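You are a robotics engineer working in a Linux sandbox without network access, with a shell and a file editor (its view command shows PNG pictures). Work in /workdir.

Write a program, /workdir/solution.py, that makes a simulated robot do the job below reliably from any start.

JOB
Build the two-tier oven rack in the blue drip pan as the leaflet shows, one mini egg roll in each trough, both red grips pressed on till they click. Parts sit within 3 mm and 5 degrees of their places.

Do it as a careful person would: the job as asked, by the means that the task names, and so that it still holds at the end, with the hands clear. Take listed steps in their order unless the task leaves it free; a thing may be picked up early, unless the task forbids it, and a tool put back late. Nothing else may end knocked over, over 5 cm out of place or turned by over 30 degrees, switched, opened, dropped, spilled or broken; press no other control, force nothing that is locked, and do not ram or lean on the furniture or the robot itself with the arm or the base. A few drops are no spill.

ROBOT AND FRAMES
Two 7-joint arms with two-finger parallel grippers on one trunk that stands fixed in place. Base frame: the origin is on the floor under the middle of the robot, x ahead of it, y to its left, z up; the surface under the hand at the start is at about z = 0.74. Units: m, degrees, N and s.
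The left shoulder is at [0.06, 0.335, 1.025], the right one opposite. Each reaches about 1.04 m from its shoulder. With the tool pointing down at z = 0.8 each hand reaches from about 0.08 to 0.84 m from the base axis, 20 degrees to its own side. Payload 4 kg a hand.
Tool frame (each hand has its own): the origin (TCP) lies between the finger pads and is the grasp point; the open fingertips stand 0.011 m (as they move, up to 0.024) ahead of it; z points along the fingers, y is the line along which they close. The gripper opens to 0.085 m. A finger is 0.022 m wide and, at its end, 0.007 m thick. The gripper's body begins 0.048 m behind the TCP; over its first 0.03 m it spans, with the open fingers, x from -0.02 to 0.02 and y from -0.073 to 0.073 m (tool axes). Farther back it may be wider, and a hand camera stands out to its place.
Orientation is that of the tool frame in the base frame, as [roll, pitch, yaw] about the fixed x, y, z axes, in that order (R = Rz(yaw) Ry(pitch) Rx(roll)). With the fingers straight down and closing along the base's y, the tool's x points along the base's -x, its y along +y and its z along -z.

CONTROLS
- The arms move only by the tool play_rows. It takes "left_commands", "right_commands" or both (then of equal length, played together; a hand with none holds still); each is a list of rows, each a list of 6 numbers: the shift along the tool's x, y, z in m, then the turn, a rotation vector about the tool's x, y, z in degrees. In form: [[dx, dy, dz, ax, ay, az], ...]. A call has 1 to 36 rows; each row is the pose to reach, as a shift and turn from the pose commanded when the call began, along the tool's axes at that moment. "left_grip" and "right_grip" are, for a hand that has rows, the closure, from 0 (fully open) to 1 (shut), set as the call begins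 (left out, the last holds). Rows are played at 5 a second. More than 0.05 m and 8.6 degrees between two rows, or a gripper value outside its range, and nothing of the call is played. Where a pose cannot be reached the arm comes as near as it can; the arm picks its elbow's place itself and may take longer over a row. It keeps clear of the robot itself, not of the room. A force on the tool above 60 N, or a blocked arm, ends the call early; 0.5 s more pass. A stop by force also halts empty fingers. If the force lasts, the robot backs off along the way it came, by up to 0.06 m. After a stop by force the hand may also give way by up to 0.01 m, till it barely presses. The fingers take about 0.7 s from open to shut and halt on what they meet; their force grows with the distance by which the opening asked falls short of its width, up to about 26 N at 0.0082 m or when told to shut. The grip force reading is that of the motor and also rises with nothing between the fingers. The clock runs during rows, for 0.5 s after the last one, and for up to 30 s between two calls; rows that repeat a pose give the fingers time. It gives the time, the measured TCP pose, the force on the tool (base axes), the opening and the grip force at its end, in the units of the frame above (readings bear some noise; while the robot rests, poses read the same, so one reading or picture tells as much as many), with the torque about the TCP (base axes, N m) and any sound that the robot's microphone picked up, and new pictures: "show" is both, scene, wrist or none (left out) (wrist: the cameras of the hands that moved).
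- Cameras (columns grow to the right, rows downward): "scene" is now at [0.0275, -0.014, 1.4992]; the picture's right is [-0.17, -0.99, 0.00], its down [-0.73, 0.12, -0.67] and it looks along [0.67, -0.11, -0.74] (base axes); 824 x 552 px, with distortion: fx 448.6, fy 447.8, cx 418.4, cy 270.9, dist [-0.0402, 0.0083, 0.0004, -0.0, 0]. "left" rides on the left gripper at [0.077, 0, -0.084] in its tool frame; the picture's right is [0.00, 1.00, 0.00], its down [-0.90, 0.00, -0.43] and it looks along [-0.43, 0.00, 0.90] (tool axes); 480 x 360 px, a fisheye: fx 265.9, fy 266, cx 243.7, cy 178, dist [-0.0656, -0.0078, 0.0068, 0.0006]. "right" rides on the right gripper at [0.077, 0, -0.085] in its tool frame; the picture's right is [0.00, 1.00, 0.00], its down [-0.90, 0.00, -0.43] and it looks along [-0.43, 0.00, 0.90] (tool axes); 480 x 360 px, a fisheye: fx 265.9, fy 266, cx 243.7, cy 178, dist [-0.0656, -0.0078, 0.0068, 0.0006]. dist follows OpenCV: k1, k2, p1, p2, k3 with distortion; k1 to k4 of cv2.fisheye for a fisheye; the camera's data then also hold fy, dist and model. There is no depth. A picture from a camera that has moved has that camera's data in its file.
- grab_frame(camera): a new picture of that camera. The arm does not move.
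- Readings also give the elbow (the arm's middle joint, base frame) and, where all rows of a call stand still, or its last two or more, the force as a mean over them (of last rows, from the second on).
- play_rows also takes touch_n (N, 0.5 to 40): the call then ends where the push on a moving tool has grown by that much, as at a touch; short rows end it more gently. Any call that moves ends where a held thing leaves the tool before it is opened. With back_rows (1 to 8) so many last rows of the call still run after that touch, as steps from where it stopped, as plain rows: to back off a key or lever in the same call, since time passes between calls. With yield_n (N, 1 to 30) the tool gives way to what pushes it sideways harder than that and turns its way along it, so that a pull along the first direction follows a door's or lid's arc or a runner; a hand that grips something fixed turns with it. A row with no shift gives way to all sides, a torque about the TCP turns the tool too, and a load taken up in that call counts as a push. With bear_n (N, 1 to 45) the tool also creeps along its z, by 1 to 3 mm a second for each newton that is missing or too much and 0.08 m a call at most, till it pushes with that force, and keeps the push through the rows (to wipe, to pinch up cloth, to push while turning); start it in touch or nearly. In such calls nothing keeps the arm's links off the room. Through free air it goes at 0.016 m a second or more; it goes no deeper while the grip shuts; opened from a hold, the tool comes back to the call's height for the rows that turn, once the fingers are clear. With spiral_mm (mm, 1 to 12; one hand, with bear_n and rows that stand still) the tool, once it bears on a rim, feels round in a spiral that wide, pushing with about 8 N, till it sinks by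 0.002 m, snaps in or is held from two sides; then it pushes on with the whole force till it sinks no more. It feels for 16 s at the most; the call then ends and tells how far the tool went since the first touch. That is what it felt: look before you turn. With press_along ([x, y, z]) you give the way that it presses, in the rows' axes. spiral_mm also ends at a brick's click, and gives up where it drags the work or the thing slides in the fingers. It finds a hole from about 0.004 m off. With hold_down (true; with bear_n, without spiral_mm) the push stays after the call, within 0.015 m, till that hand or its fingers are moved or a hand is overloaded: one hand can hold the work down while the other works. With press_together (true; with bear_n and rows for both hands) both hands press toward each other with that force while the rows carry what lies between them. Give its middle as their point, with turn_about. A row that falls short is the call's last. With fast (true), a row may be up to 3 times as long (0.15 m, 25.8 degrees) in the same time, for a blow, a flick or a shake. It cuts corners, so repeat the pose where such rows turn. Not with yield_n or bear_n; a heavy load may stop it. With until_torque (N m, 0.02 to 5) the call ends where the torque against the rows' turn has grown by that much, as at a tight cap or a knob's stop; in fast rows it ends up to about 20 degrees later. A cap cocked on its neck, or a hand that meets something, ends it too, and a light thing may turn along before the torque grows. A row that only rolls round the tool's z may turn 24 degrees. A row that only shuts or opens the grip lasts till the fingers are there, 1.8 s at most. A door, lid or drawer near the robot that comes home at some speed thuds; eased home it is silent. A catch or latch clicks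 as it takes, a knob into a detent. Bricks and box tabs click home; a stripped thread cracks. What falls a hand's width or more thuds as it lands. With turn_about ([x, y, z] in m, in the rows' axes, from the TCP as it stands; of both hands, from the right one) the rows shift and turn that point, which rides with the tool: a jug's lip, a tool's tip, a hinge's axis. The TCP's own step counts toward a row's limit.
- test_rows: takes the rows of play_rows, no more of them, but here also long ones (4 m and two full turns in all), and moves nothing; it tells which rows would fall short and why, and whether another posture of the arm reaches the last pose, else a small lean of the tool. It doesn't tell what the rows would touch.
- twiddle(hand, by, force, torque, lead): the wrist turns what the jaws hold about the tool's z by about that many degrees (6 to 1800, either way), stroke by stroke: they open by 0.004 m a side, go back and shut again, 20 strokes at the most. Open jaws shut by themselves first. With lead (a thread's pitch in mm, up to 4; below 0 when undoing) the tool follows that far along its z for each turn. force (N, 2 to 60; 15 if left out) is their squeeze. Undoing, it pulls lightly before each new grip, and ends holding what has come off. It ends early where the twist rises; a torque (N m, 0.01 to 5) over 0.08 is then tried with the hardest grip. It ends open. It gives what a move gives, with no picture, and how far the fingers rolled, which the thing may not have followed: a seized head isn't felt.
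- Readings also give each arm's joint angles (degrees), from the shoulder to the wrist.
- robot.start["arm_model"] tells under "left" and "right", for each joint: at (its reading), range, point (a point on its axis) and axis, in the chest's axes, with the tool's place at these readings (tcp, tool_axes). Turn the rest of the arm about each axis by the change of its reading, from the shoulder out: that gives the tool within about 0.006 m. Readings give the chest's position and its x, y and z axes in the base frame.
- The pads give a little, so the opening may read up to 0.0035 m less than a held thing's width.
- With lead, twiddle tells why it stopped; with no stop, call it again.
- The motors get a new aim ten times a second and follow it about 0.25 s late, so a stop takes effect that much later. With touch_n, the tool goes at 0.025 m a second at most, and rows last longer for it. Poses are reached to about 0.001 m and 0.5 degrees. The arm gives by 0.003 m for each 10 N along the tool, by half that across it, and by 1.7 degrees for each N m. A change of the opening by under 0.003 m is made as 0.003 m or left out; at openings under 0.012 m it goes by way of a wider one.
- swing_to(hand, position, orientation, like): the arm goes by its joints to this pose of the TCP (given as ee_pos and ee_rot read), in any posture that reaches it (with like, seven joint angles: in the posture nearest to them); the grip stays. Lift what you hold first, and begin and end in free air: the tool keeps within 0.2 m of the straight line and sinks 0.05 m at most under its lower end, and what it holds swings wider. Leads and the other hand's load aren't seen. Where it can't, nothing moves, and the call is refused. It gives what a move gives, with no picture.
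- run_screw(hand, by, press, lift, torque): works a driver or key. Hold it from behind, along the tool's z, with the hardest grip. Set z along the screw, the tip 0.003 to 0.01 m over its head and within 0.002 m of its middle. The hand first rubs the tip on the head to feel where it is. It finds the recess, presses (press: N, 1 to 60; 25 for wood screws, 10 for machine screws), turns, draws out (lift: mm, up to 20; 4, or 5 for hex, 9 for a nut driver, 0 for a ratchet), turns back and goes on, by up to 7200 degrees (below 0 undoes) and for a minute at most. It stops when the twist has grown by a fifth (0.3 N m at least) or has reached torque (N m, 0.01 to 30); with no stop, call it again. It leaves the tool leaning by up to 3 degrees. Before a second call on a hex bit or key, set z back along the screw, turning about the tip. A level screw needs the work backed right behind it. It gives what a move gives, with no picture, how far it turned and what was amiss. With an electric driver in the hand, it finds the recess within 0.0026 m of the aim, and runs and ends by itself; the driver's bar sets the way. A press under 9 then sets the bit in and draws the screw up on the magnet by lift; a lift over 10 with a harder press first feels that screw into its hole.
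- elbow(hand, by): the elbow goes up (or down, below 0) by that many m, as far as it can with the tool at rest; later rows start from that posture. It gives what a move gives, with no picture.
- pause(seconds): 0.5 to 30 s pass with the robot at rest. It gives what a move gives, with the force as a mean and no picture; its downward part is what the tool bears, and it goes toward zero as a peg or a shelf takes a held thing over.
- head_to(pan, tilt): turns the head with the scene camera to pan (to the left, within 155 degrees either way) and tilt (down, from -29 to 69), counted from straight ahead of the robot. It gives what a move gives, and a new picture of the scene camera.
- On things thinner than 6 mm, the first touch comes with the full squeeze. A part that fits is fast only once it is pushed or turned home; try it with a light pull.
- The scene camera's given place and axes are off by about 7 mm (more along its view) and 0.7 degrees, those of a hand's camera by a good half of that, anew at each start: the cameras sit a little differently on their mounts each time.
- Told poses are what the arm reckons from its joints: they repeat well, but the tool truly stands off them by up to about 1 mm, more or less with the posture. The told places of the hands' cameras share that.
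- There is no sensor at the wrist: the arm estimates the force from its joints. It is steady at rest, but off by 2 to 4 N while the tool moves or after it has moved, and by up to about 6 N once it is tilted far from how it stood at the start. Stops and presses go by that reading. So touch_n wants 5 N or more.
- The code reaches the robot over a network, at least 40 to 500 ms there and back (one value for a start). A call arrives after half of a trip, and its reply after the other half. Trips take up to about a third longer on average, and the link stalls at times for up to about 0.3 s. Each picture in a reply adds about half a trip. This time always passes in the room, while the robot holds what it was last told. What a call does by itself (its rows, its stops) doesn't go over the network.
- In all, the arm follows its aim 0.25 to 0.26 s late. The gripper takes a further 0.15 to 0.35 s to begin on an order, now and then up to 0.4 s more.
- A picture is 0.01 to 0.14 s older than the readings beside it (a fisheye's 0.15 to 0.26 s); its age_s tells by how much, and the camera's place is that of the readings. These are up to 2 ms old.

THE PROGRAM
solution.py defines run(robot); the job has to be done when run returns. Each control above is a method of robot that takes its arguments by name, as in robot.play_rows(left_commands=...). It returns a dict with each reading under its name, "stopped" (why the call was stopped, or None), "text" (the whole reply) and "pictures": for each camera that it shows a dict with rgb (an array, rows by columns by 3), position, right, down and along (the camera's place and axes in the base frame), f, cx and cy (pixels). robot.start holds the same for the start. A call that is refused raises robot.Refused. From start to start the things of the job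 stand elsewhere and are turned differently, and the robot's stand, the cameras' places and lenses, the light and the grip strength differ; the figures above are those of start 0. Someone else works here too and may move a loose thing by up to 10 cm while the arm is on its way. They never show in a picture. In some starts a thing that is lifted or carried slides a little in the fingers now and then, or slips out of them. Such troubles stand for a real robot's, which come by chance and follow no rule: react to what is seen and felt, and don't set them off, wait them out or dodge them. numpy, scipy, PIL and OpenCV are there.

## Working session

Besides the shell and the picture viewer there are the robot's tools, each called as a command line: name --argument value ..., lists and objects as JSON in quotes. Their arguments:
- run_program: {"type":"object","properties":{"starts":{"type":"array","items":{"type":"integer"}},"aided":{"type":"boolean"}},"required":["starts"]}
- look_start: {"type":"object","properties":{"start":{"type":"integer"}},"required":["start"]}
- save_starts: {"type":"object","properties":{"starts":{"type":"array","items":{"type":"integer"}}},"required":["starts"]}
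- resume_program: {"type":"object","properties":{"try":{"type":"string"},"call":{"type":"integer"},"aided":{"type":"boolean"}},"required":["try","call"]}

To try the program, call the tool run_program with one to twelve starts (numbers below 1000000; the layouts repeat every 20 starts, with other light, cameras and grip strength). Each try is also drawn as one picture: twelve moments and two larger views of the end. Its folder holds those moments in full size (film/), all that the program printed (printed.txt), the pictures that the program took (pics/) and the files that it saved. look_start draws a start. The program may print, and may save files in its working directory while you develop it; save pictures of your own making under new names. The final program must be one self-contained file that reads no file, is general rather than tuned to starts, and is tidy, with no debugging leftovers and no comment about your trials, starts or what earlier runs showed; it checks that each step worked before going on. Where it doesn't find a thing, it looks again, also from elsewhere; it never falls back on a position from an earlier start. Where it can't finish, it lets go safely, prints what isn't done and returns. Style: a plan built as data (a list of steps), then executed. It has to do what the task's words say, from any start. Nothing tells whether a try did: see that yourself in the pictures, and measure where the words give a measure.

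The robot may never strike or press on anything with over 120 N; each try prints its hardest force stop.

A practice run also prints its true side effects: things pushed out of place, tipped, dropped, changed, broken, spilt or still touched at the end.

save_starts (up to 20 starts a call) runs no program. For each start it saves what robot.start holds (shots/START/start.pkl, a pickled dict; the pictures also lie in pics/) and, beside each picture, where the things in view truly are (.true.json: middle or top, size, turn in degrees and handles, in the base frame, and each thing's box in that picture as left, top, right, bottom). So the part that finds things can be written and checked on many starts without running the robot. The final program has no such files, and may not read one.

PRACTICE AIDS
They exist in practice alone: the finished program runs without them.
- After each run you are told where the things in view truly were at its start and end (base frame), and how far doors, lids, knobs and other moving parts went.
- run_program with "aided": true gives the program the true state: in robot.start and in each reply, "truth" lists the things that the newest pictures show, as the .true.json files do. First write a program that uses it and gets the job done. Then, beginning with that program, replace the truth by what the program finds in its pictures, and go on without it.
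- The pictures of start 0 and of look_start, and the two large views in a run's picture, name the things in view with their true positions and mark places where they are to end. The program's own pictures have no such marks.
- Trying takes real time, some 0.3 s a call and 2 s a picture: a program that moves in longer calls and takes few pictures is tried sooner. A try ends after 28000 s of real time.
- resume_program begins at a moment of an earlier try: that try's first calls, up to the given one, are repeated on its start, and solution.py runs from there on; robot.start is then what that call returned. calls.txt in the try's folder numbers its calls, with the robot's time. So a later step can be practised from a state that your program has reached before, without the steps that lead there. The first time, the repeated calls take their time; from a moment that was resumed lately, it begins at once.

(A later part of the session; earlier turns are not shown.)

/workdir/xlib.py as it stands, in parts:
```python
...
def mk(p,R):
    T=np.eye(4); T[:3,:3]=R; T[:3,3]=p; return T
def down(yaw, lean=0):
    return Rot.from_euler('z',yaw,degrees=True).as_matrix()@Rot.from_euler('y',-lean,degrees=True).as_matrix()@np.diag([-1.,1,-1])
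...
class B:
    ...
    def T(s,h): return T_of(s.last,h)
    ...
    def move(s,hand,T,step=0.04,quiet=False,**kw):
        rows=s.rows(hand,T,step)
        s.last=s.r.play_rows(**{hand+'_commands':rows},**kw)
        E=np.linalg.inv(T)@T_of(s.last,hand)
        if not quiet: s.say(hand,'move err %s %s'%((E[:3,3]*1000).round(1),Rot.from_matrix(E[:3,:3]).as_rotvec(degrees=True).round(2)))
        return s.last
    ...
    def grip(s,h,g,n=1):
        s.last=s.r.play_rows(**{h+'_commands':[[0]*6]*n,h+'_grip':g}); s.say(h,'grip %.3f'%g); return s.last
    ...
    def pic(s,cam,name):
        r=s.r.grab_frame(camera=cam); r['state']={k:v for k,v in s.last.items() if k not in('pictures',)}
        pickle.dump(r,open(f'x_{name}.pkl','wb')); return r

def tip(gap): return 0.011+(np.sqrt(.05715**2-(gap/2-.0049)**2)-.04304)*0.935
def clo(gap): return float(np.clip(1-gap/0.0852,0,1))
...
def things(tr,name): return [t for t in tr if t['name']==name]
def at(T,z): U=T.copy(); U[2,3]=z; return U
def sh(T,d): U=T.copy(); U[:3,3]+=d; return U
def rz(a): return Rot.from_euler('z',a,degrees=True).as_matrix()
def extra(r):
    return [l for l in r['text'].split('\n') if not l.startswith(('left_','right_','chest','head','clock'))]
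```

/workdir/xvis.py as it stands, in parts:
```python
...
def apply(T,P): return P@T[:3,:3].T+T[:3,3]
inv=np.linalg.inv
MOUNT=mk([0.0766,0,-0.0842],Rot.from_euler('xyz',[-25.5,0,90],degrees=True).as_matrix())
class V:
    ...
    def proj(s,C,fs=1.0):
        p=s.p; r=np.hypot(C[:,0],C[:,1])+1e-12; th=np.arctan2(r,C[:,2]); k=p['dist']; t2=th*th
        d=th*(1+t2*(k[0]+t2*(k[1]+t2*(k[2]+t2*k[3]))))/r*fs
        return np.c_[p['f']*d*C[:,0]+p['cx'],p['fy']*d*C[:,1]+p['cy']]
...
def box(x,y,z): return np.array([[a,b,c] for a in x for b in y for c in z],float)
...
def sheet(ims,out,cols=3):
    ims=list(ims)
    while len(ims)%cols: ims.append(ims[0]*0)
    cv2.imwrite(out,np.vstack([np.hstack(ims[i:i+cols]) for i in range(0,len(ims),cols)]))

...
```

View /workdir/tmp/a.png

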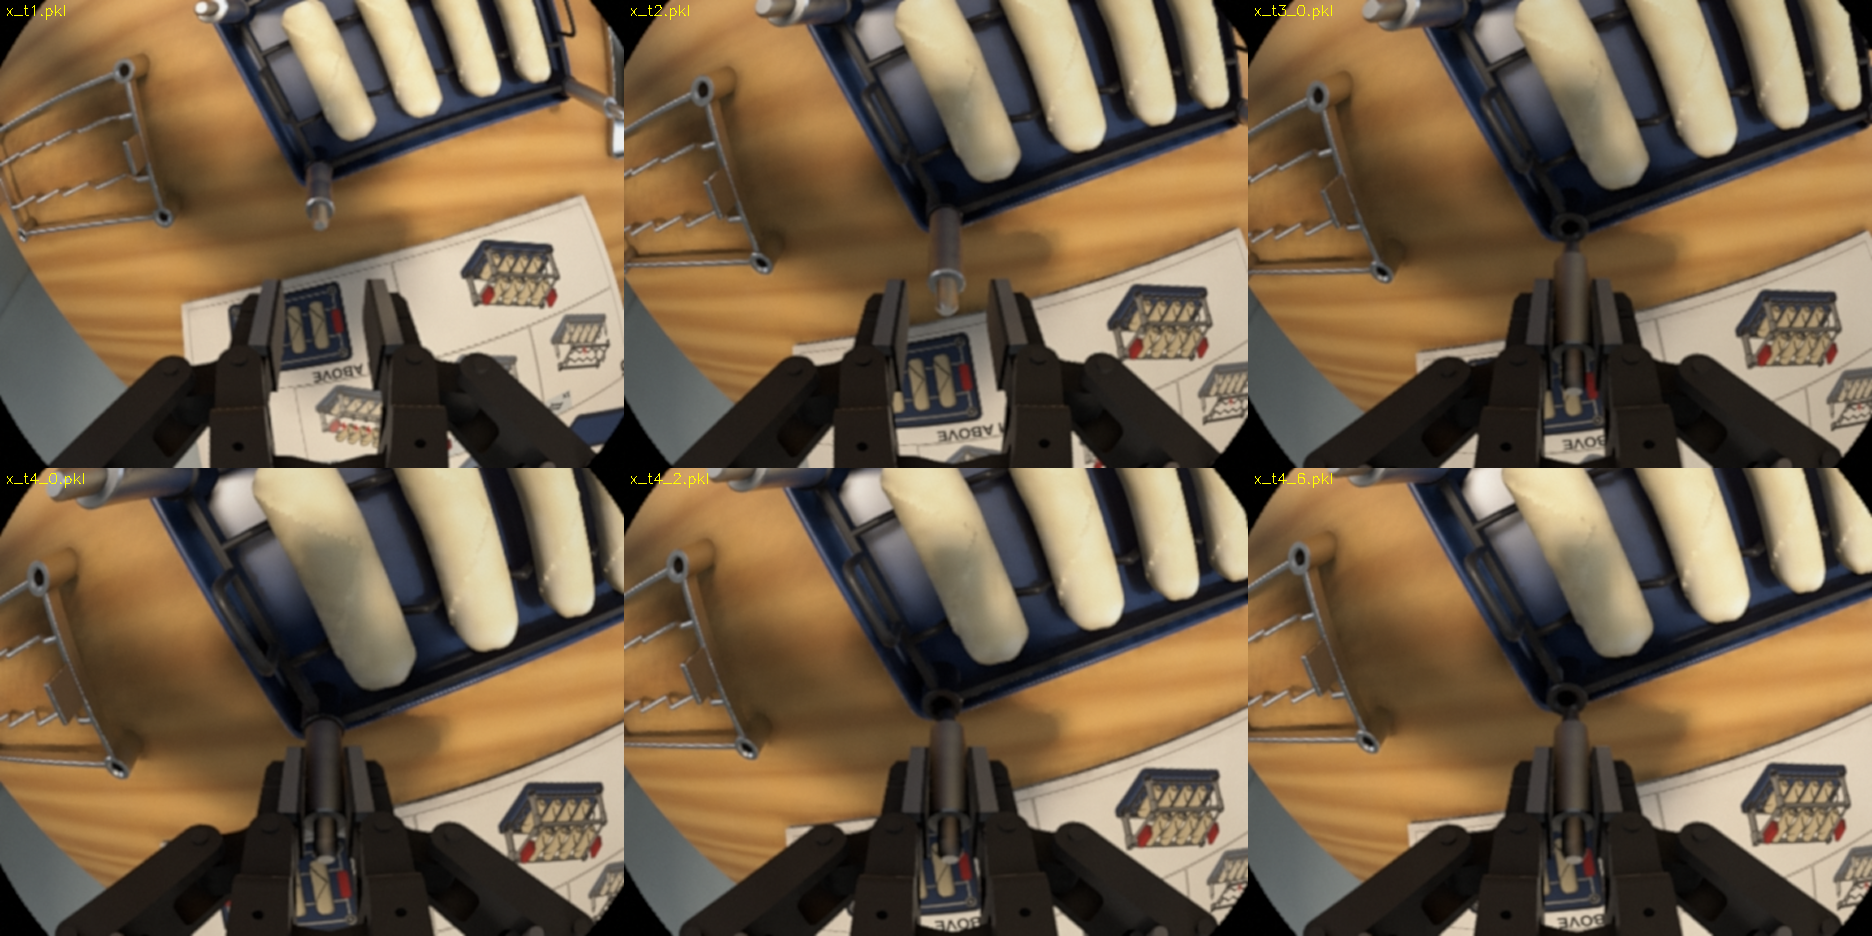

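```bash
cd /workdir; cat > solution.py <<'E'
import sys; sys.path.insert(0,'/workdir')
from xlib import *
def run(robot):
    b=B(robot); h='right'
    def show(r,n,c=None): return [(t['centre'],t['yaw'],t['tilt']) for t in things(r['truth'],n) if c is None or np.linalg.norm(np.array(t['centre'])[:2]-c[:2])<.02]
    def go(T,**k):
        b.move(h,T,quiet=True,**k); b.move(h,T,quiet=True)
    b.last=robot.pause(seconds=.5)
    G=mk([.6252,-.1440,.816+.008+tip(.053)],down(-76.3))
    if G[:3,0]@b.T(h)[:3,0]<0: G[:3,:3]=down(-256.3)
    go(at(G,.91),right_grip=clo(.064)); go(G); b.grip(h,1); S=b.T(h)
    for i,d in enumerate([(1.5,0,0),(0,2.5,0),(0,0,1),(-3.5,0,0),(0,0,-2),(3,-3,1)]):
        go(sh(S,[0,0,.026])); r=b.pic(h,f'u3_{i}'); print('up',show(r,'silver upper rack'),show(r,'rack leg'))
        P=mk(S[:3,3]+[d[0]/1e3,d[1]/1e3,0],rz(d[2])@S[:3,:3]); go(sh(P,[0,0,.018]))
        b.move(h,sh(P,[0,0,-.003]),.002,touch_n=8,quiet=True); e=(b.T(h)[:3,3]-S[:3,3])*1e3
        r=b.pic(h,f'u4_{i}'); print(d,e.round(1),b.last['right_ft_force'],b.last['right_ft_torque'],b.last['right_finger_gap'],show(r,'silver upper rack'),show(r,'black lower rack'))
        if e[2]>3:
            b.last=robot.play_rows(right_commands=[[0]*6]*3,bear_n=8,spiral_mm=6); e=(b.T(h)[:3,3]-S[:3,3])*1e3
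            print(extra(b.last)[1:]); r=b.pic(h,f'u5_{i}'); print('  spiral',e.round(1),b.last['right_ft_force'],show(r,'silver upper rack'),show(r,'black lower rack'))
            if e[2]>3: continue
        go(S)
E
```

```text
(no output)
```

resume_program --try "007_start0" --call 135 --aided true

```text
start 0: the program ran to its end; ended at 354 s after 60 calls; force stops 0; side effects: rack upper is still touched; picture: runs/010_start0/film.png
truly, at the start (base frame, m): blue drip pan middle [0.626, -0.146, 0.749], turned -76.0 degrees; black lower rack middle [0.457, -0.426, 0.763], turned -94.0 degrees; silver upper rack middle [0.653, -0.443, 0.762], turned -95.0 degrees; rack leg middle [0.479, -0.093, 0.783], turned -99.0 degrees; rack leg middle [0.473, -0.132, 0.783], turned -99.0 degrees; rack leg middle [0.466, -0.172, 0.783], turned -99.0 degrees; rack leg middle [0.459, -0.211, 0.783], turned -99.0 degrees; mini egg roll middle [0.518, 0.224, 0.757], turned 7.0 degrees; mini egg roll middle [0.524, 0.172, 0.757], turned 7.0 degrees; mini egg roll middle [0.53, 0.121, 0.757], turned 7.0 degrees; mini egg roll middle [0.536, 0.069, 0.757], turned 7.0 degrees; mini egg roll middle [0.637, 0.238, 0.757], turned 7.0 degrees; mini egg roll middle [0.643, 0.186, 0.757], turned 7.0 degrees; mini egg roll middle [0.649, 0.134, 0.757], turned 7.0 degrees; mini egg roll middle [0.655, 0.083, 0.757], turned 7.0 degrees; red grip middle [0.39, -0.178, 0.748], turned 45.0 degrees
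truly, at the end (base frame, m): blue drip pan middle [0.626, -0.145, 0.749], turned -76.0 degrees; black lower rack middle [0.624, -0.143, 0.767], turned -76.0 degrees; silver upper rack middle [0.63, -0.141, 0.852], turned -76.0 degrees; rack leg middle [0.705, -0.223, 0.793], turned 10.0 degrees; rack leg middle [0.657, -0.029, 0.793], turned 4.0 degrees; rack leg middle [0.592, -0.251, 0.793], turned 33.0 degrees; rack leg middle [0.545, -0.056, 0.793], turned 3.0 degrees; mini egg roll middle [0.61, -0.079, 0.769], turned 14.0 degrees; mini egg roll middle [0.62, -0.122, 0.769], turned 14.0 degrees; mini egg roll middle [0.631, -0.164, 0.769], turned 14.0 degrees; mini egg roll middle [0.64, -0.207, 0.769], turned 14.0 degrees; mini egg roll middle [0.637, 0.238, 0.757], turned 7.0 degrees; mini egg roll middle [0.643, 0.186, 0.757], turned 7.0 degrees; mini egg roll middle [0.649, 0.134, 0.757], turned 7.0 degrees; mini egg roll middle [0.655, 0.083, 0.757], turned 7.0 degrees; red grip middle [0.39, -0.178, 0.748], turned 45.0 degrees
 -0.143, 0.864], -76.0, 0)] [([0.705, -0.227, 0.793], -1.0, 0), ([0.658, -0.033, 0.793], -1.0, 0), ([0.592, -0.255, 0.793], 0.0, 0), ([0.545, -0.061, 0.793], -1.0, 0)]
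(1.5, 0, 0) [1.4 0.1 0.3] [-0.9, -0.8, 0.9] [0.24, -0.11, 0.13] 0.054 [([0.626, -0.144, 0.838], -76.0, 0)] [([0.625, -0.144, 0.767], -76.0, 0)]
up [([0.625, -0.144, 0.864], -76.0, 0)] [([0.705, -0.227, 0.793], -1.0, 0), ([0.658, -0.033, 0.793], -1.0, 0), ([0.593, -0.255, 0.793], 0.0, 0), ([0.545, -0.061, 0.793], -1.0, 0)]
(0, 2.5, 0) [0.3 2.2 7.7] [-1.0, -0.7, 2.1] [-0.06, -0.21, 0.1] 0.054 [([0.625, -0.142, 0.846], -77.0, 4)] [([0.625, -0.144, 0.767], -76.0, 0)]
['the right tool went since the first touch: [-0.0036, 0.0032, 0.0003]']
  spiral [-3.1  5.5  7.9] [1.3, -7.1, 7.9] [([0.622, -0.138, 0.846], -77.0, 4)] [([0.624, -0.143, 0.767], -76.0, 0)]
up [([0.625, -0.144, 0.864], -76.0, 4)] [([0.704, -0.226, 0.793], 7.0, 0), ([0.657, -0.032, 0.793], -2.0, 0), ([0.591, -0.253, 0.793], 28.0, 0), ([0.544, -0.059, 0.793], 2.0, 0)]
(0, 0, 1) [-0.1  1.2 -0.2] [-1.8, 0.6, 7.3] [0.0, -0.26, -0.09] 0.054 [([0.625, -0.143, 0.838], -76.0, 0)] [([0.624, -0.143, 0.767], -76.0, 0)]
up [([0.625, -0.144, 0.865], -77.0, 0)] [([0.704, -0.226, 0.793], 7.0, 0), ([0.657, -0.032, 0.793], -1.0, 0), ([0.592, -0.254, 0.793], 29.0, 0), ([0.544, -0.059, 0.793], 2.0, 0)]
(-3.5, 0, 0) [-2.8  0.9  0.1] [0.6, -0.3, 5.4] [0.1, -0.18, 0.12] 0.054 [([0.622, -0.143, 0.838], -77.0, 0)] [([0.624, -0.143, 0.767], -76.0, 0)]
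up [([0.625, -0.144, 0.865], -76.0, 1)] [([0.704, -0.226, 0.793], 7.0, 0), ([0.657, -0.032, 0.793], -2.0, 0), ([0.591, -0.254, 0.793], 29.0, 0), ([0.544, -0.059, 0.793], 2.0, 0)]
(0, 0, -2) [ 0.5  0.4 14. ] [-0.9, 1.5, 1.5] [-0.08, -0.03, 0.01] 0.054 [([0.626, -0.144, 0.852], -79.0, 0)] [([0.624, -0.143, 0.767], -76.0, 0)]
['the right tool went since the first touch: [0.0007, 0.006, 0.0003]']
  spiral [ 0.9  6.  14.2] [-3.1, -2.9, 5.6] [([0.626, -0.138, 0.852], -79.0, 0)] [([0.624, -0.143, 0.767], -76.0, 0)]
up [([0.625, -0.144, 0.865], -77.0, 0)] [([0.704, -0.226, 0.793], 7.0, 0), ([0.657, -0.032, 0.793], -2.0, 0), ([0.591, -0.253, 0.793], 29.0, 0), ([0.544, -0.059, 0.793], 2.0, 0)]
(3, -3, 1) [ 4.4 -2.9 13.8] [1.4, -1.0, 3.6] [0.09, 0.55, 0.11] 0.054 [([0.629, -0.147, 0.852], -76.0, 0)] [([0.624, -0.143, 0.767], -76.0, 0)]
['the right tool went since the first touch: [0.0009, 0.0062, 0.0004]']
  spiral [ 4.1  2.9 14.1] [-0.2, -0.9, 6.0] [([0.63, -0.141, 0.852], -76.0, 0)] [([0.624, -0.143, 0.767], -76.0, 0)]
```

```bash
cd /workdir; cut -c1-300 runs/010_start0/printed.txt
```

```text
grip 1.000 [0.6251, -0.1434, 0.8441] F [-0.5, -2.0, 1.8] M [0.19, 0.11, 0.18] gap 0.054 25.9 None []
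up [([0.625, -0.143, 0.864], -76.0, 0)] [([0.705, -0.227, 0.793], -1.0, 0), ([0.658, -0.033, 0.793], -1.0, 0), ([0.592, -0.255, 0.793], 0.0, 0), ([0.545, -0.061, 0.793], -1.0, 0)]
(1.5, 0, 0) [1.4 0.1 0.3] [-0.9, -0.8, 0.9] [0.24, -0.11, 0.13] 0.054 [([0.626, -0.144, 0.838], -76.0, 0)] [([0.625, -0.144, 0.767], -76.0, 0)]
up [([0.625, -0.144, 0.864], -76.0, 0)] [([0.705, -0.227, 0.793], -1.0, 0), ([0.658, -0.033, 0.793], -1.0, 0), ([0.593, -0.255, 0.793], 0.0, 0), ([0.545, -0.061, 0.793], -1.0, 0)]
(0, 2.5, 0) [0.3 2.2 7.7] [-1.0, -0.7, 2.1] [-0.06, -0.21, 0.1] 0.054 [([0.625, -0.142, 0.846], -77.0, 4)] [([0.625, -0.144, 0.767], -76.0, 0)]
['the right tool went since the first touch: [-0.0036, 0.0032, 0.0003]']
  spiral [-3.1  5.5  7.9] [1.3, -7.1, 7.9] [([0.622, -0.138, 0.846], -77.0, 4)] [([0.624, -0.143, 0.767], -76.0, 0)]
up [([0.625, -0.144, 0.864], -76.0, 4)] [([0.704, -0.226, 0.793], 7.0, 0), ([0.657, -0.032, 0.793], -2.0, 0), ([0.591, -0.253, 0.793], 28.0, 0), ([0.544, -0.059, 0.793], 2.0, 0)]
(0, 0, 1) [-0.1  1.2 -0.2] [-1.8, 0.6, 7.3] [0.0, -0.26, -0.09] 0.054 [([0.625, -0.143, 0.838], -76.0, 0)] [([0.624, -0.143, 0.767], -76.0, 0)]
up [([0.625, -0.144, 0.865], -77.0, 0)] [([0.704, -0.226, 0.793], 7.0, 0), ([0.657, -0.032, 0.793], -1.0, 0), ([0.592, -0.254, 0.793], 29.0, 0), ([0.544, -0.059, 0.793], 2.0, 0)]
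(-3.5, 0, 0) [-2.8  0.9  0.1] [0.6, -0.3, 5.4] [0.1, -0.18, 0.12] 0.054 [([0.622, -0.143, 0.838], -77.0, 0)] [([0.624, -0.143, 0.767], -76.0, 0)]
up [([0.625, -0.144, 0.865], -76.0, 1)] [([0.704, -0.226, 0.793], 7.0, 0), ([0.657, -0.032, 0.793], -2.0, 0), ([0.591, -0.254, 0.793], 29.0, 0), ([0.544, -0.059, 0.793], 2.0, 0)]
(0, 0, -2) [ 0.5  0.4 14. ] [-0.9, 1.5, 1.5] [-0.08, -0.03, 0.01] 0.054 [([0.626, -0.144, 0.852], -79.0, 0)] [([0.624, -0.143, 0.767], -76.0, 0)]
['the right tool went since the first touch: [0.0007, 0.006, 0.0003]']
  spiral [ 0.9  6.  14.2] [-3.1, -2.9, 5.6] [([0.626, -0.138, 0.852], -79.0, 0)] [([0.624, -0.143, 0.767], -76.0, 0)]
up [([0.625, -0.144, 0.865], -77.0, 0)] [([0.704, -0.226, 0.793], 7.0, 0), ([0.657, -0.032, 0.793], -2.0, 0), ([0.591, -0.253, 0.793], 29.0, 0), ([0.544, -0.059, 0.793], 2.0, 0)]
(3, -3, 1) [ 4.4 -2.9 13.8] [1.4, -1.0, 3.6] [0.09, 0.55, 0.11] 0.054 [([0.629, -0.147, 0.852], -76.0, 0)] [([0.624, -0.143, 0.767], -76.0, 0)]
['the right tool went since the first touch: [0.0009, 0.0062, 0.0004]']
  spiral [ 4.1  2.9 14.1] [-0.2, -0.9, 6.0] [([0.63, -0.141, 0.852], -76.0, 0)] [([0.624, -0.143, 0.767], -76.0, 0)]
```

```bash
cd /workdir; cat > solution.py <<'E'
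import sys; sys.path.insert(0,'/workdir')
from xlib import *
def run(robot):
    b=B(robot); h='right'
    def show(r,n,c=None): return [(t['centre'],t['yaw'],t['tilt']) for t in things(r['truth'],n) if c is None or np.linalg.norm(np.array(t['centre'])[:2]-c[:2])<.02]
    def go(T,**k):
        b.move(h,T,quiet=True,**k); b.move(h,T,quiet=True)
    b.last=robot.pause(seconds=.5)
    S=mk([.6495,-.2412,.877],down(-166.3))
    for i,d in enumerate([(0,1,0),(0,-1,0),(0,2,0),(0,-2,0),(2,0,0),(-2,0,0),(-3.5,0,0),(0,0,4),(0,3,0),(3.5,-2.5,0)]):
        P=mk(S[:3,3]+S[:3,:3]@[d[0]/1e3,d[1]/1e3,0],rz(d[2])@S[:3,:3]); go(sh(P,[0,0,.021]))
        b.move(h,sh(P,[0,0,.002]),.002,touch_n=6,quiet=True); e=S[:3,:3].T@(b.T(h)[:3,3]-S[:3,3])*1e3
        print(d,e.round(1),b.last['right_ft_force'],b.last['right_finger_gap'])
        if e[2]<-6:
            b.last=robot.play_rows(right_commands=[[0]*6]*3,bear_n=8,spiral_mm=4); e=S[:3,:3].T@(b.T(h)[:3,3]-S[:3,3])*1e3
            print(extra(b.last)[1:]); r=b.pic(h,f'v5_{i}'); print('  spiral',e.round(1),b.last['right_ft_force'],show(r,'red grip'),show(r,'silver upper rack'),show(r,'black lower rack'))
        go(at(b.T(h),.90))
E
```

```text
(no output)
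```

resume_program --try "008_start0" --call 170 --aided true

```text
start 0: the program ran to its end; ended at 427 s after 63 calls; force stops 0; side effects: rack grip0 is still touched; picture: runs/011_start0/film.png
truly, at the start (base frame, m): blue drip pan middle [0.626, -0.146, 0.749], turned -76.0 degrees; black lower rack middle [0.457, -0.426, 0.763], turned -94.0 degrees; silver upper rack middle [0.653, -0.443, 0.762], turned -95.0 degrees; rack leg middle [0.479, -0.093, 0.783], turned -99.0 degrees; rack leg middle [0.473, -0.132, 0.783], turned -99.0 degrees; rack leg middle [0.466, -0.172, 0.783], turned -99.0 degrees; rack leg middle [0.459, -0.211, 0.783], turned -99.0 degrees; mini egg roll middle [0.518, 0.224, 0.757], turned 7.0 degrees; mini egg roll middle [0.524, 0.172, 0.757], turned 7.0 degrees; mini egg roll middle [0.53, 0.121, 0.757], turned 7.0 degrees; mini egg roll middle [0.536, 0.069, 0.757], turned 7.0 degrees; mini egg roll middle [0.637, 0.238, 0.757], turned 7.0 degrees; mini egg roll middle [0.643, 0.186, 0.757], turned 7.0 degrees; mini egg roll middle [0.649, 0.134, 0.757], turned 7.0 degrees; mini egg roll middle [0.655, 0.083, 0.757], turned 7.0 degrees; red grip middle [0.39, -0.178, 0.748], turned 45.0 degrees
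truly, at the end (base frame, m): blue drip pan middle [0.626, -0.146, 0.749], turned -76.0 degrees; black lower rack middle [0.625, -0.146, 0.767], turned -75.0 degrees; silver upper rack middle [0.625, -0.146, 0.838], turned -75.0 degrees; rack leg middle [0.707, -0.228, 0.793], turned 22.0 degrees; rack leg middle [0.656, -0.035, 0.793], turned 3.0 degrees; rack leg middle [0.594, -0.258, 0.793], turned 28.0 degrees; rack leg middle [0.544, -0.064, 0.793], turned 3.0 degrees; mini egg roll middle [0.61, -0.082, 0.769], turned 15.0 degrees; mini egg roll middle [0.621, -0.125, 0.769], turned 15.0 degrees; mini egg roll middle [0.632, -0.167, 0.769], turned 15.0 degrees; mini egg roll middle [0.642, -0.21, 0.769], turned 15.0 degrees; mini egg roll middle [0.637, 0.238, 0.757], turned 7.0 degrees; mini egg roll middle [0.643, 0.186, 0.757], turned 7.0 degrees; mini egg roll middle [0.649, 0.134, 0.757], turned 7.0 degrees; mini egg roll middle [0.655, 0.083, 0.757], turned 7.0 degrees; red grip middle [0.651, -0.236, 0.882], turned 104.0 degrees
(0, 1, 0) [-0.   1.  -1.8] [-0.2, -1.2, 1.0] 0.016
(0, -1, 0) [  0.8  -0.  -12.6] [-0.1, -0.8, 2.4] 0.016
['the right tool went since the first touch: [-0.0008, -0.0001, -0.0119]', 'stopped in row 3 (right hand): it sank and bears again, or is held from two sides; the commanded pose is now the measured one']
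  spiral [-0.1 -0.7 -0.2] [0.2, -1.1, 1.8] [([0.649, -0.24, 0.859], 103.0, 0)] [([0.625, -0.143, 0.838], -76.0, 0)] [([0.625, -0.144, 0.767], -76.0, 0)]
(0, 2, 0) [ 0.1  2.  -2.3] [-1.1, -1.6, 1.6] 0.016
(0, -2, 0) [  0.8  -2.2 -14.9] [1.0, -1.5, 1.8] 0.016
['the right tool went since the first touch: [-0.0002, 0.0003, -0.0001]']
  spiral [  0.5  -2.6 -14.7] [1.3, -0.5, 7.6] [([0.649, -0.237, 0.874], 105.0, 1)] [([0.625, -0.145, 0.838], -76.0, 0)] [([0.625, -0.144, 0.767], -76.0, 0)]
(2, 0, 0) [  2.3   0.4 -14.6] [-1.3, -0.8, 3.0] 0.016
['the right tool went since the first touch: [-0.0001, 0.0, 0.0]']
  spiral [  2.3   0.4 -14.5] [-3.0, 0.0, 10.5] [([0.652, -0.24, 0.874], 103.0, 0)] [([0.624, -0.145, 0.838], -76.0, 0)] [([0.625, -0.144, 0.767], -76.0, 0)]
(-2, 0, 0) [-1.9  0.7 -1.4] [0.8, 0.7, 1.8] 0.016
(-3.5, 0, 0) [ -2.1   0.1 -12.3] [-0.5, -0.3, -0.1] 0.016
['the right tool went since the first touch: [0.0003, 0.0, -0.0116]', 'stopped in row 3 (right hand): it sank and bears again, or is held from two sides; the commanded pose is now the measured one']
  spiral [-1.8  0.5 -0.3] [-0.1, -0.8, 3.0] [([0.648, -0.241, 0.859], 104.0, 0)] [([0.624, -0.144, 0.838], -76.0, 0)] [([0.625, -0.144, 0.767], -76.0, 0)]
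(0, 0, 4) [ -0.1   0.1 -12.5] [0.2, -1.3, 1.1] 0.016
['the right tool went since the first touch: [-0.0004, 0.0001, -0.0119]', 'stopped in row 3 (right hand): it sank and bears again, or is held from two sides; the commanded pose is now the measured one']
  spiral [-0.2  0.  -0.4] [1.1, -0.1, 2.7] [([0.649, -0.24, 0.859], 107.0, 0)] [([0.625, -0.143, 0.838], -76.0, 0)] [([0.625, -0.144, 0.767], -76.0, 0)]
(0, 3, 0) [ 0.6  3.  -1.4] [-0.3, -1.2, 1.8] 0.016
(3.5, -2.5, 0) [  3.5  -3.  -15.2] [-1.3, -1.1, 2.1] 0.016
['the right tool went since the first touch: [-0.0006, 0.0004, -0.0001]']
  spiral [  3.3  -3.5 -15. ] [0.7, -3.7, 5.7] [([0.652, -0.236, 0.874], 105.0, 0)] [([0.625, -0.147, 0.838], -75.0, 0)] [([0.625, -0.146, 0.767], -75.0, 0)]
```

```bash
cd /workdir; cut -c1-300 runs/011_start0/printed.txt
```

```text
(0, 1, 0) [-0.   1.  -1.8] [-0.2, -1.2, 1.0] 0.016
(0, -1, 0) [  0.8  -0.  -12.6] [-0.1, -0.8, 2.4] 0.016
['the right tool went since the first touch: [-0.0008, -0.0001, -0.0119]', 'stopped in row 3 (right hand): it sank and bears again, or is held from two sides; the commanded pose is now the measured one']
  spiral [-0.1 -0.7 -0.2] [0.2, -1.1, 1.8] [([0.649, -0.24, 0.859], 103.0, 0)] [([0.625, -0.143, 0.838], -76.0, 0)] [([0.625, -0.144, 0.767], -76.0, 0)]
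(0, 2, 0) [ 0.1  2.  -2.3] [-1.1, -1.6, 1.6] 0.016
(0, -2, 0) [  0.8  -2.2 -14.9] [1.0, -1.5, 1.8] 0.016
['the right tool went since the first touch: [-0.0002, 0.0003, -0.0001]']
  spiral [  0.5  -2.6 -14.7] [1.3, -0.5, 7.6] [([0.649, -0.237, 0.874], 105.0, 1)] [([0.625, -0.145, 0.838], -76.0, 0)] [([0.625, -0.144, 0.767], -76.0, 0)]
(2, 0, 0) [  2.3   0.4 -14.6] [-1.3, -0.8, 3.0] 0.016
['the right tool went since the first touch: [-0.0001, 0.0, 0.0]']
  spiral [  2.3   0.4 -14.5] [-3.0, 0.0, 10.5] [([0.652, -0.24, 0.874], 103.0, 0)] [([0.624, -0.145, 0.838], -76.0, 0)] [([0.625, -0.144, 0.767], -76.0, 0)]
(-2, 0, 0) [-1.9  0.7 -1.4] [0.8, 0.7, 1.8] 0.016
(-3.5, 0, 0) [ -2.1   0.1 -12.3] [-0.5, -0.3, -0.1] 0.016
['the right tool went since the first touch: [0.0003, 0.0, -0.0116]', 'stopped in row 3 (right hand): it sank and bears again, or is held from two sides; the commanded pose is now the measured one']
  spiral [-1.8  0.5 -0.3] [-0.1, -0.8, 3.0] [([0.648, -0.241, 0.859], 104.0, 0)] [([0.624, -0.144, 0.838], -76.0, 0)] [([0.625, -0.144, 0.767], -76.0, 0)]
(0, 0, 4) [ -0.1   0.1 -12.5] [0.2, -1.3, 1.1] 0.016
['the right tool went since the first touch: [-0.0004, 0.0001, -0.0119]', 'stopped in row 3 (right hand): it sank and bears again, or is held from two sides; the commanded pose is now the measured one']
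  spiral [-0.2  0.  -0.4] [1.1, -0.1, 2.7] [([0.649, -0.24, 0.859], 107.0, 0)] [([0.625, -0.143, 0.838], -76.0, 0)] [([0.625, -0.144, 0.767], -76.0, 0)]
(0, 3, 0) [ 0.6  3.  -1.4] [-0.3, -1.2, 1.8] 0.016
(3.5, -2.5, 0) [  3.5  -3.  -15.2] [-1.3, -1.1, 2.1] 0.016
['the right tool went since the first touch: [-0.0006, 0.0004, -0.0001]']
  spiral [  3.3  -3.5 -15. ] [0.7, -3.7, 5.7] [([0.652, -0.236, 0.874], 105.0, 0)] [([0.625, -0.147, 0.838], -75.0, 0)] [([0.625, -0.146, 0.767], -75.0, 0)]
```

```bash
cd /workdir; df -h /workdir | tail -1; ls runs/004_start0/*.pkl | tr '\n' ' '; cat > tmp/hand.py <<'E'
import sys; sys.path.insert(0,'/workdir')
from xvis import *
M=mk(np.array([-2.41,-1.9,.88])/1e3,Rot.from_euler('xyz',[.28,-.06,.47],degrees=True).as_matrix())
def hand(gap):
    g=gap/2*1e3; t=tip(gap)*1e3; P=[]
    for s in(1,-1):
        P.append(box([-11,11],[s*g,s*(g+7.5)],[t-38,t]))
        P.append(np.vstack([box([-7,7],[s*(g+6),s*(g+9)],[t-8]),box([-7,7],[s*(g+6),s*(g+15)],[t-30]),box([-7,7],[s*(g+6),s*(g+30)],[t-46])]))
        P.append(np.vstack([box([-19.5,19.5],[s*(g+1),s*(g+14)],[t-38]),box([-19.5,19.5],[s*7,s*22],[-92])]))
        P.append(np.vstack([box([-13.5,13.5],[s*(g+12),s*(g+31)],[t-44]),box([-13.5,13.5],[s*(g+12),s*(g+31)],[t-56]),box([-13.5,13.5],[s*30,s*68],[-78])]))
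    P.append(box([-32,32],[-38,38],[-140,-62]))
    return [p/1e3 for p in P]
ims=[]
fs=sorted(glob.glob('runs/004_start0/x_g*.pkl'))
for f in [fs[0],fs[len(fs)//3],fs[2*len(fs)//3],fs[-1]]:
    v=V(f); im=cv2.resize(np.clip(255*(v.rgb[:,:,::-1]/255.)**.6,0,255).astype(np.uint8),None,fx=2,fy=2); T=inv(MOUNT@M)
    for k,p in enumerate(hand(v.gap)):
        w=np.linspace(0,1,6)[:,None,None,None]; q=(p[:,None]*w+p[None]*(1-w)).reshape(-1,3)
        C=apply(T,q); C=C[C[:,2]>.002]; uv=v.proj(C)
        cv2.polylines(im,[cv2.convexHull(((uv+.5)*2-.5).astype(np.int32))],True,[(0,255,0),(0,0,255),(255,255,0),(255,0,255)][k%4],1)
    ims.append(im[340:]); print(v.gap)
sheet(ims,'tmp/a.png',2)
E
python tmp/hand.py
```

```text
/dev/vda        252G  1.7G   80G   3% /
runs/004_start0/x_cal00.pkl runs/004_start0/x_cal01.pkl runs/004_start0/x_cal02.pkl runs/004_start0/x_cal03.pkl runs/004_start0/x_cal04.pkl runs/004_start0/x_cal05.pkl runs/004_start0/x_cal06.pkl runs/004_start0/x_cal07.pkl runs/004_start0/x_cal08.pkl runs/004_start0/x_cal09.pkl runs/004_start0/x_cal10.pkl runs/004_start0/x_cal11.pkl runs/004_start0/x_g00.pkl runs/004_start0/x_g02.pkl runs/004_start0/x_g04.pkl runs/004_start0/x_g06.pkl runs/004_start0/x_g08.pkl runs/004_start0/x_g10.pkl 0.0852
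0.0512
0.0172
0.0
```

View /workdir/tmp/a.png

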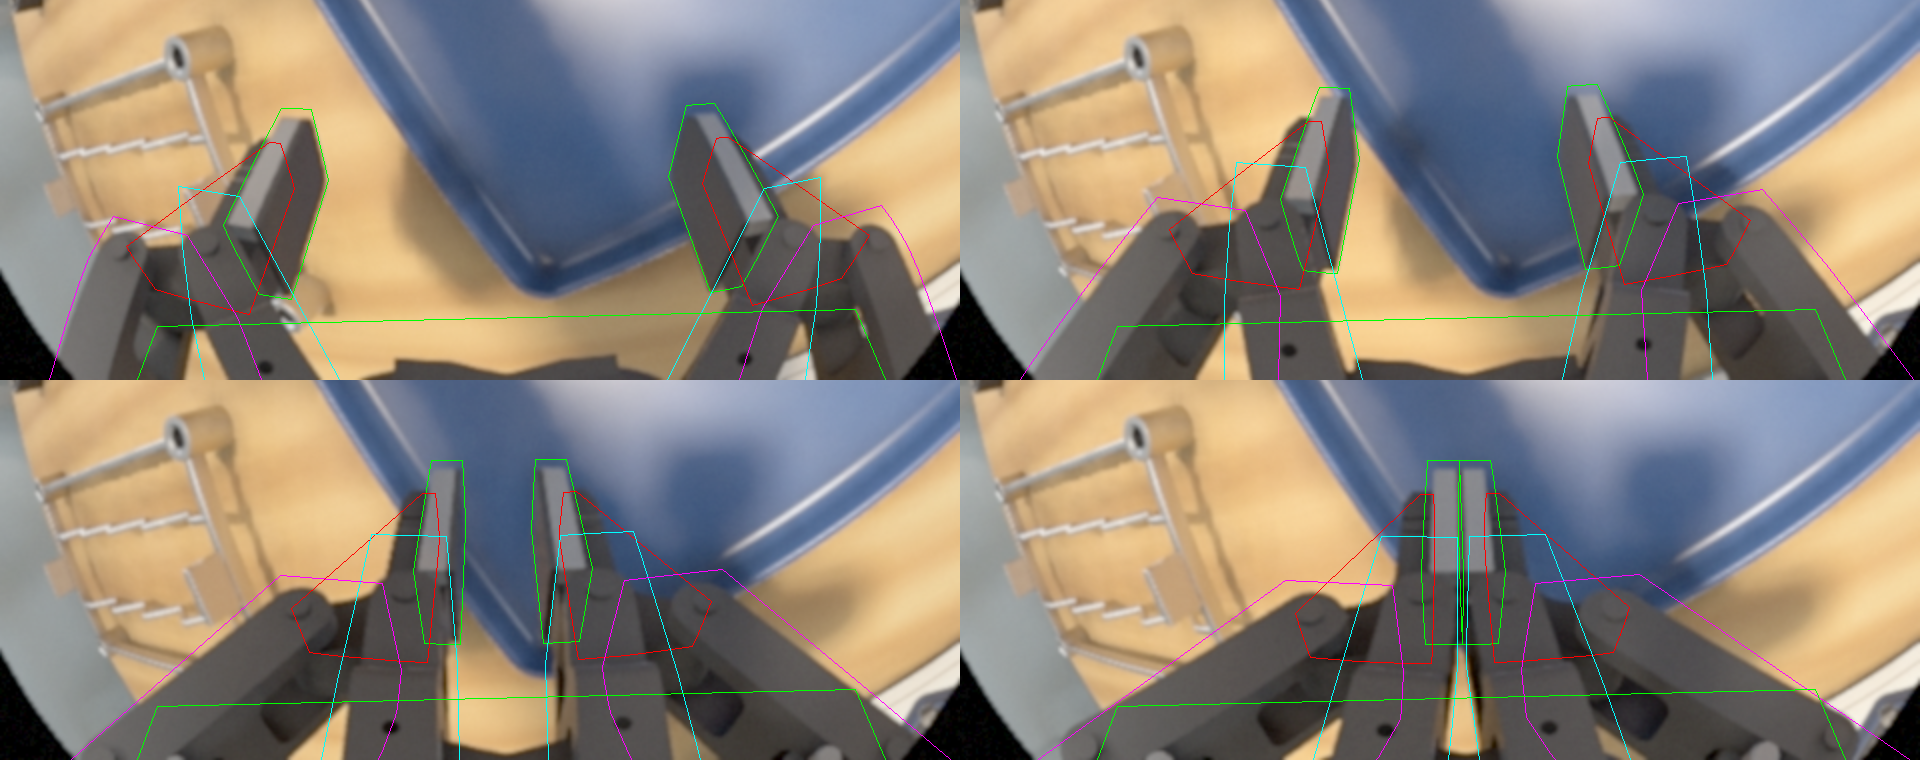

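```bash
cd /workdir; cat > tmp/leaf.py <<'E'
import pickle,cv2,numpy as np,json,glob
ims=[]
for s in (2,13,14,17,16,3):
    st=pickle.load(open(f'shots/{s}/start.pkl','rb')); p=st['pictures']['scene']; a=p['rgb'].astype(np.float32)
    tr=json.load(open(f'shots/{s}/pics/000_scene.true.json'))['things']; pan=np.array([t['centre'] for t in tr if 'pan' in t['name']][0])
    K=np.array([[p['f'],0,p['cx']],[0,p['fy'],p['cy']],[0,0,1]]); R=np.c_[p['right'],p['down'],p['along']]
    pr=lambda P: cv2.projectPoints(((np.array(P)-p['position'])@R).reshape(-1,1,3),np.zeros(3),np.zeros(3),K,np.array(p['dist'],float))[0].reshape(-1,2)
    c=pr([pan+[.2,0,.1]])[0].astype(int); x0,y0=max(0,c[0]-160),max(0,c[1]-110)
    im=cv2.resize(p['rgb'][y0:y0+240,x0:x0+320,::-1],None,fx=2,fy=2,interpolation=cv2.INTER_CUBIC); ims.append(im); print(s,x0,y0)
cv2.imwrite('tmp/a.png',np.vstack([np.hstack(ims[:3]),np.hstack(ims[3:])]))
E
python tmp/leaf.py
```

```text
2 170 0
13 194 65
14 219 58
17 222 47
16 157 83
3 218 42
```

View /workdir/tmp/a.png

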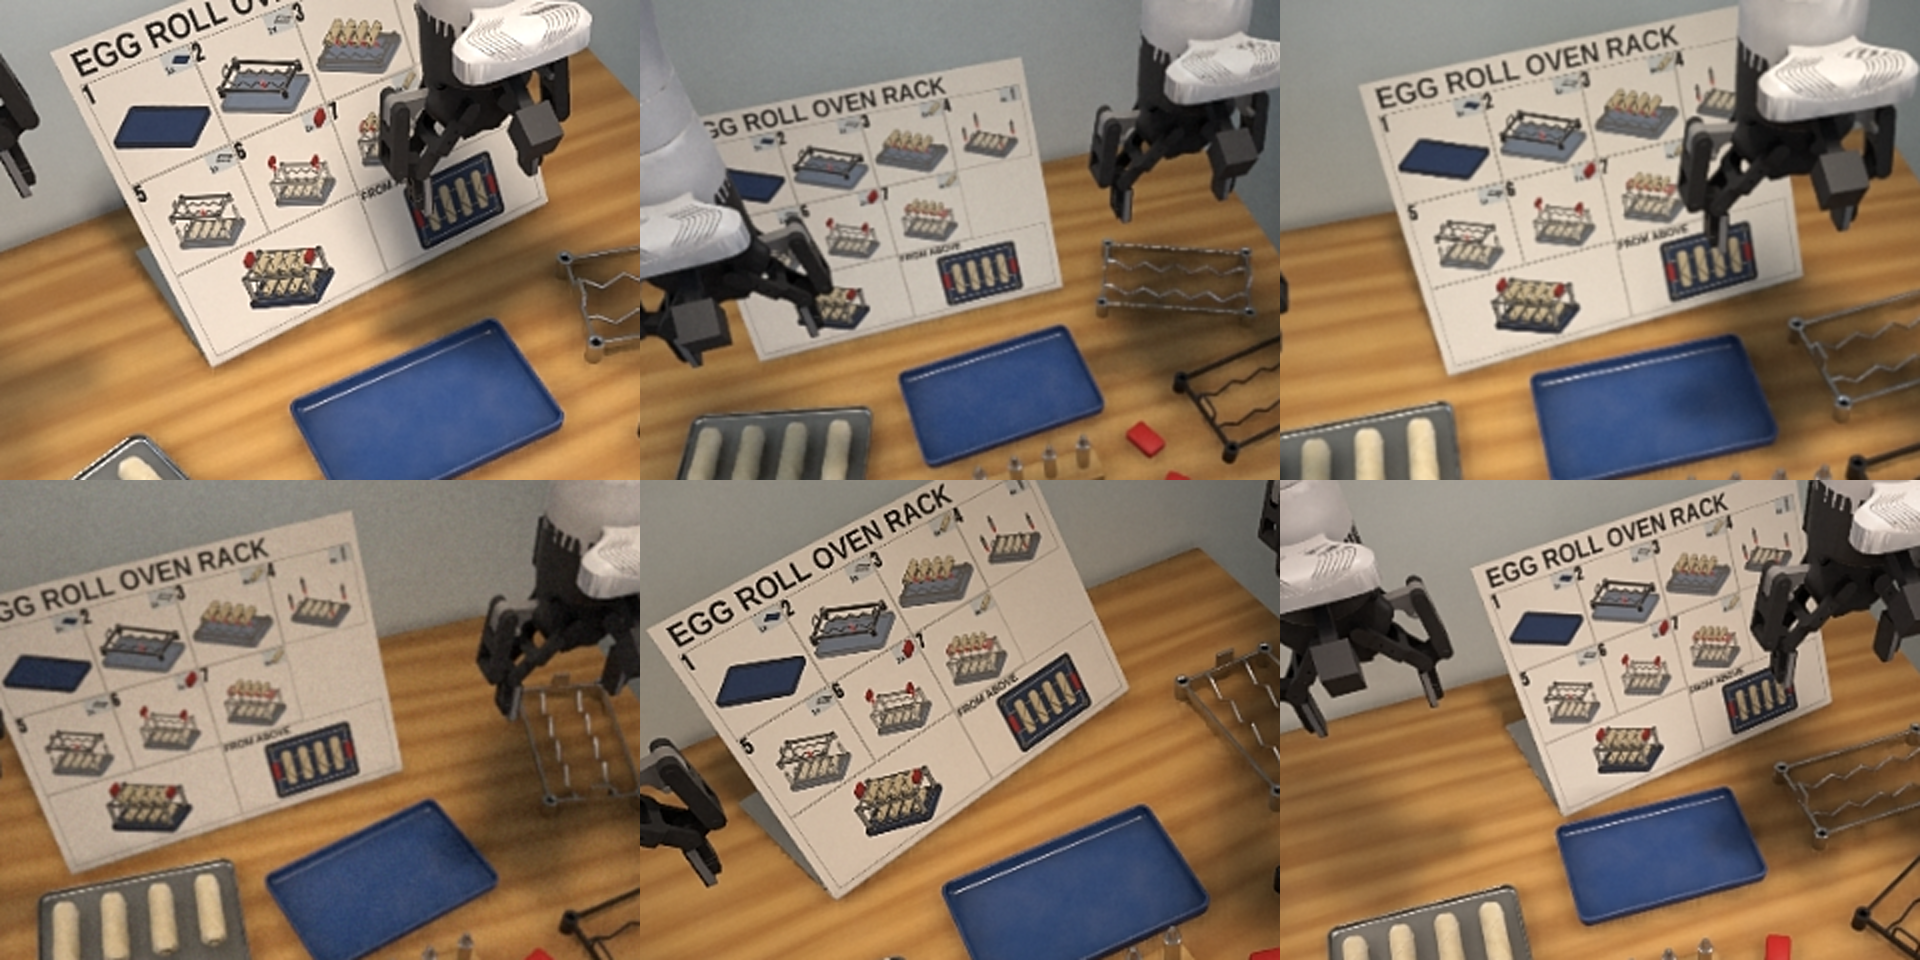

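```bash
cd /workdir; cat > tmp/leaf2.py <<'E'
import pickle,cv2,numpy as np,json
for s,o,pn,pts,k in [(16,(157,83),(640,480),[(836,898),(1129,688),(648,630)],0),(14,(219,58),(1280,0),[(1449,375),(1803,277),(1360,87)],0),(13,(194,65),(640,0),[(762,360),(1061,288),(1022,59)],1),(3,(218,42),(1280,480),[(1565,815),(1832,703),(1471,566)],0)]:
    p=pickle.load(open(f'shots/{s}/start.pkl','rb'))['pictures']['scene']
    K=np.array([[p['f'],0,p['cx']],[0,p['fy'],p['cy']],[0,0,1]]); R=np.c_[p['right'],p['down'],p['along']]
    uv=(np.array(pts,float)-pn)/2+o; d=np.c_[cv2.undistortPoints(uv[:,None],K,np.array(p['dist'],float))[:,0],np.ones(3)]@R.T; c=np.array(p['position'])
    B=c+d[:2]*((.74-c[2])/d[:2,2])[:,None]; e=B[1]-B[0]; T=c+d[2]*((B[k]-c)@e/(d[2]@e)); u=T-B[k]
    print(s,B.round(3).tolist(),T.round(3),np.linalg.norm(e).round(3),np.linalg.norm(u).round(3),'lean',np.degrees(np.arccos(u[2]/np.linalg.norm(u))).round(1))
E
python tmp/leaf2.py
```

```text
16 [[0.622, -0.037, 0.74], [0.73, -0.444, 0.74]] [0.779 0.004 0.989] 0.421 0.297 lean 33.0
14 [[0.709, 0.053, 0.74], [0.754, -0.372, 0.74]] [0.322 0.012 1.316] 0.427 0.696 lean 34.1
13 [[0.707, 0.189, 0.74], [0.699, -0.221, 0.74]] [ 0.834 -0.224  1.004] 0.41 0.296 lean 27.0
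3 [[0.67, -0.112, 0.74], [0.741, -0.537, 0.74]] [ 0.84  -0.084  0.996] 0.431 0.308 lean 33.9
```

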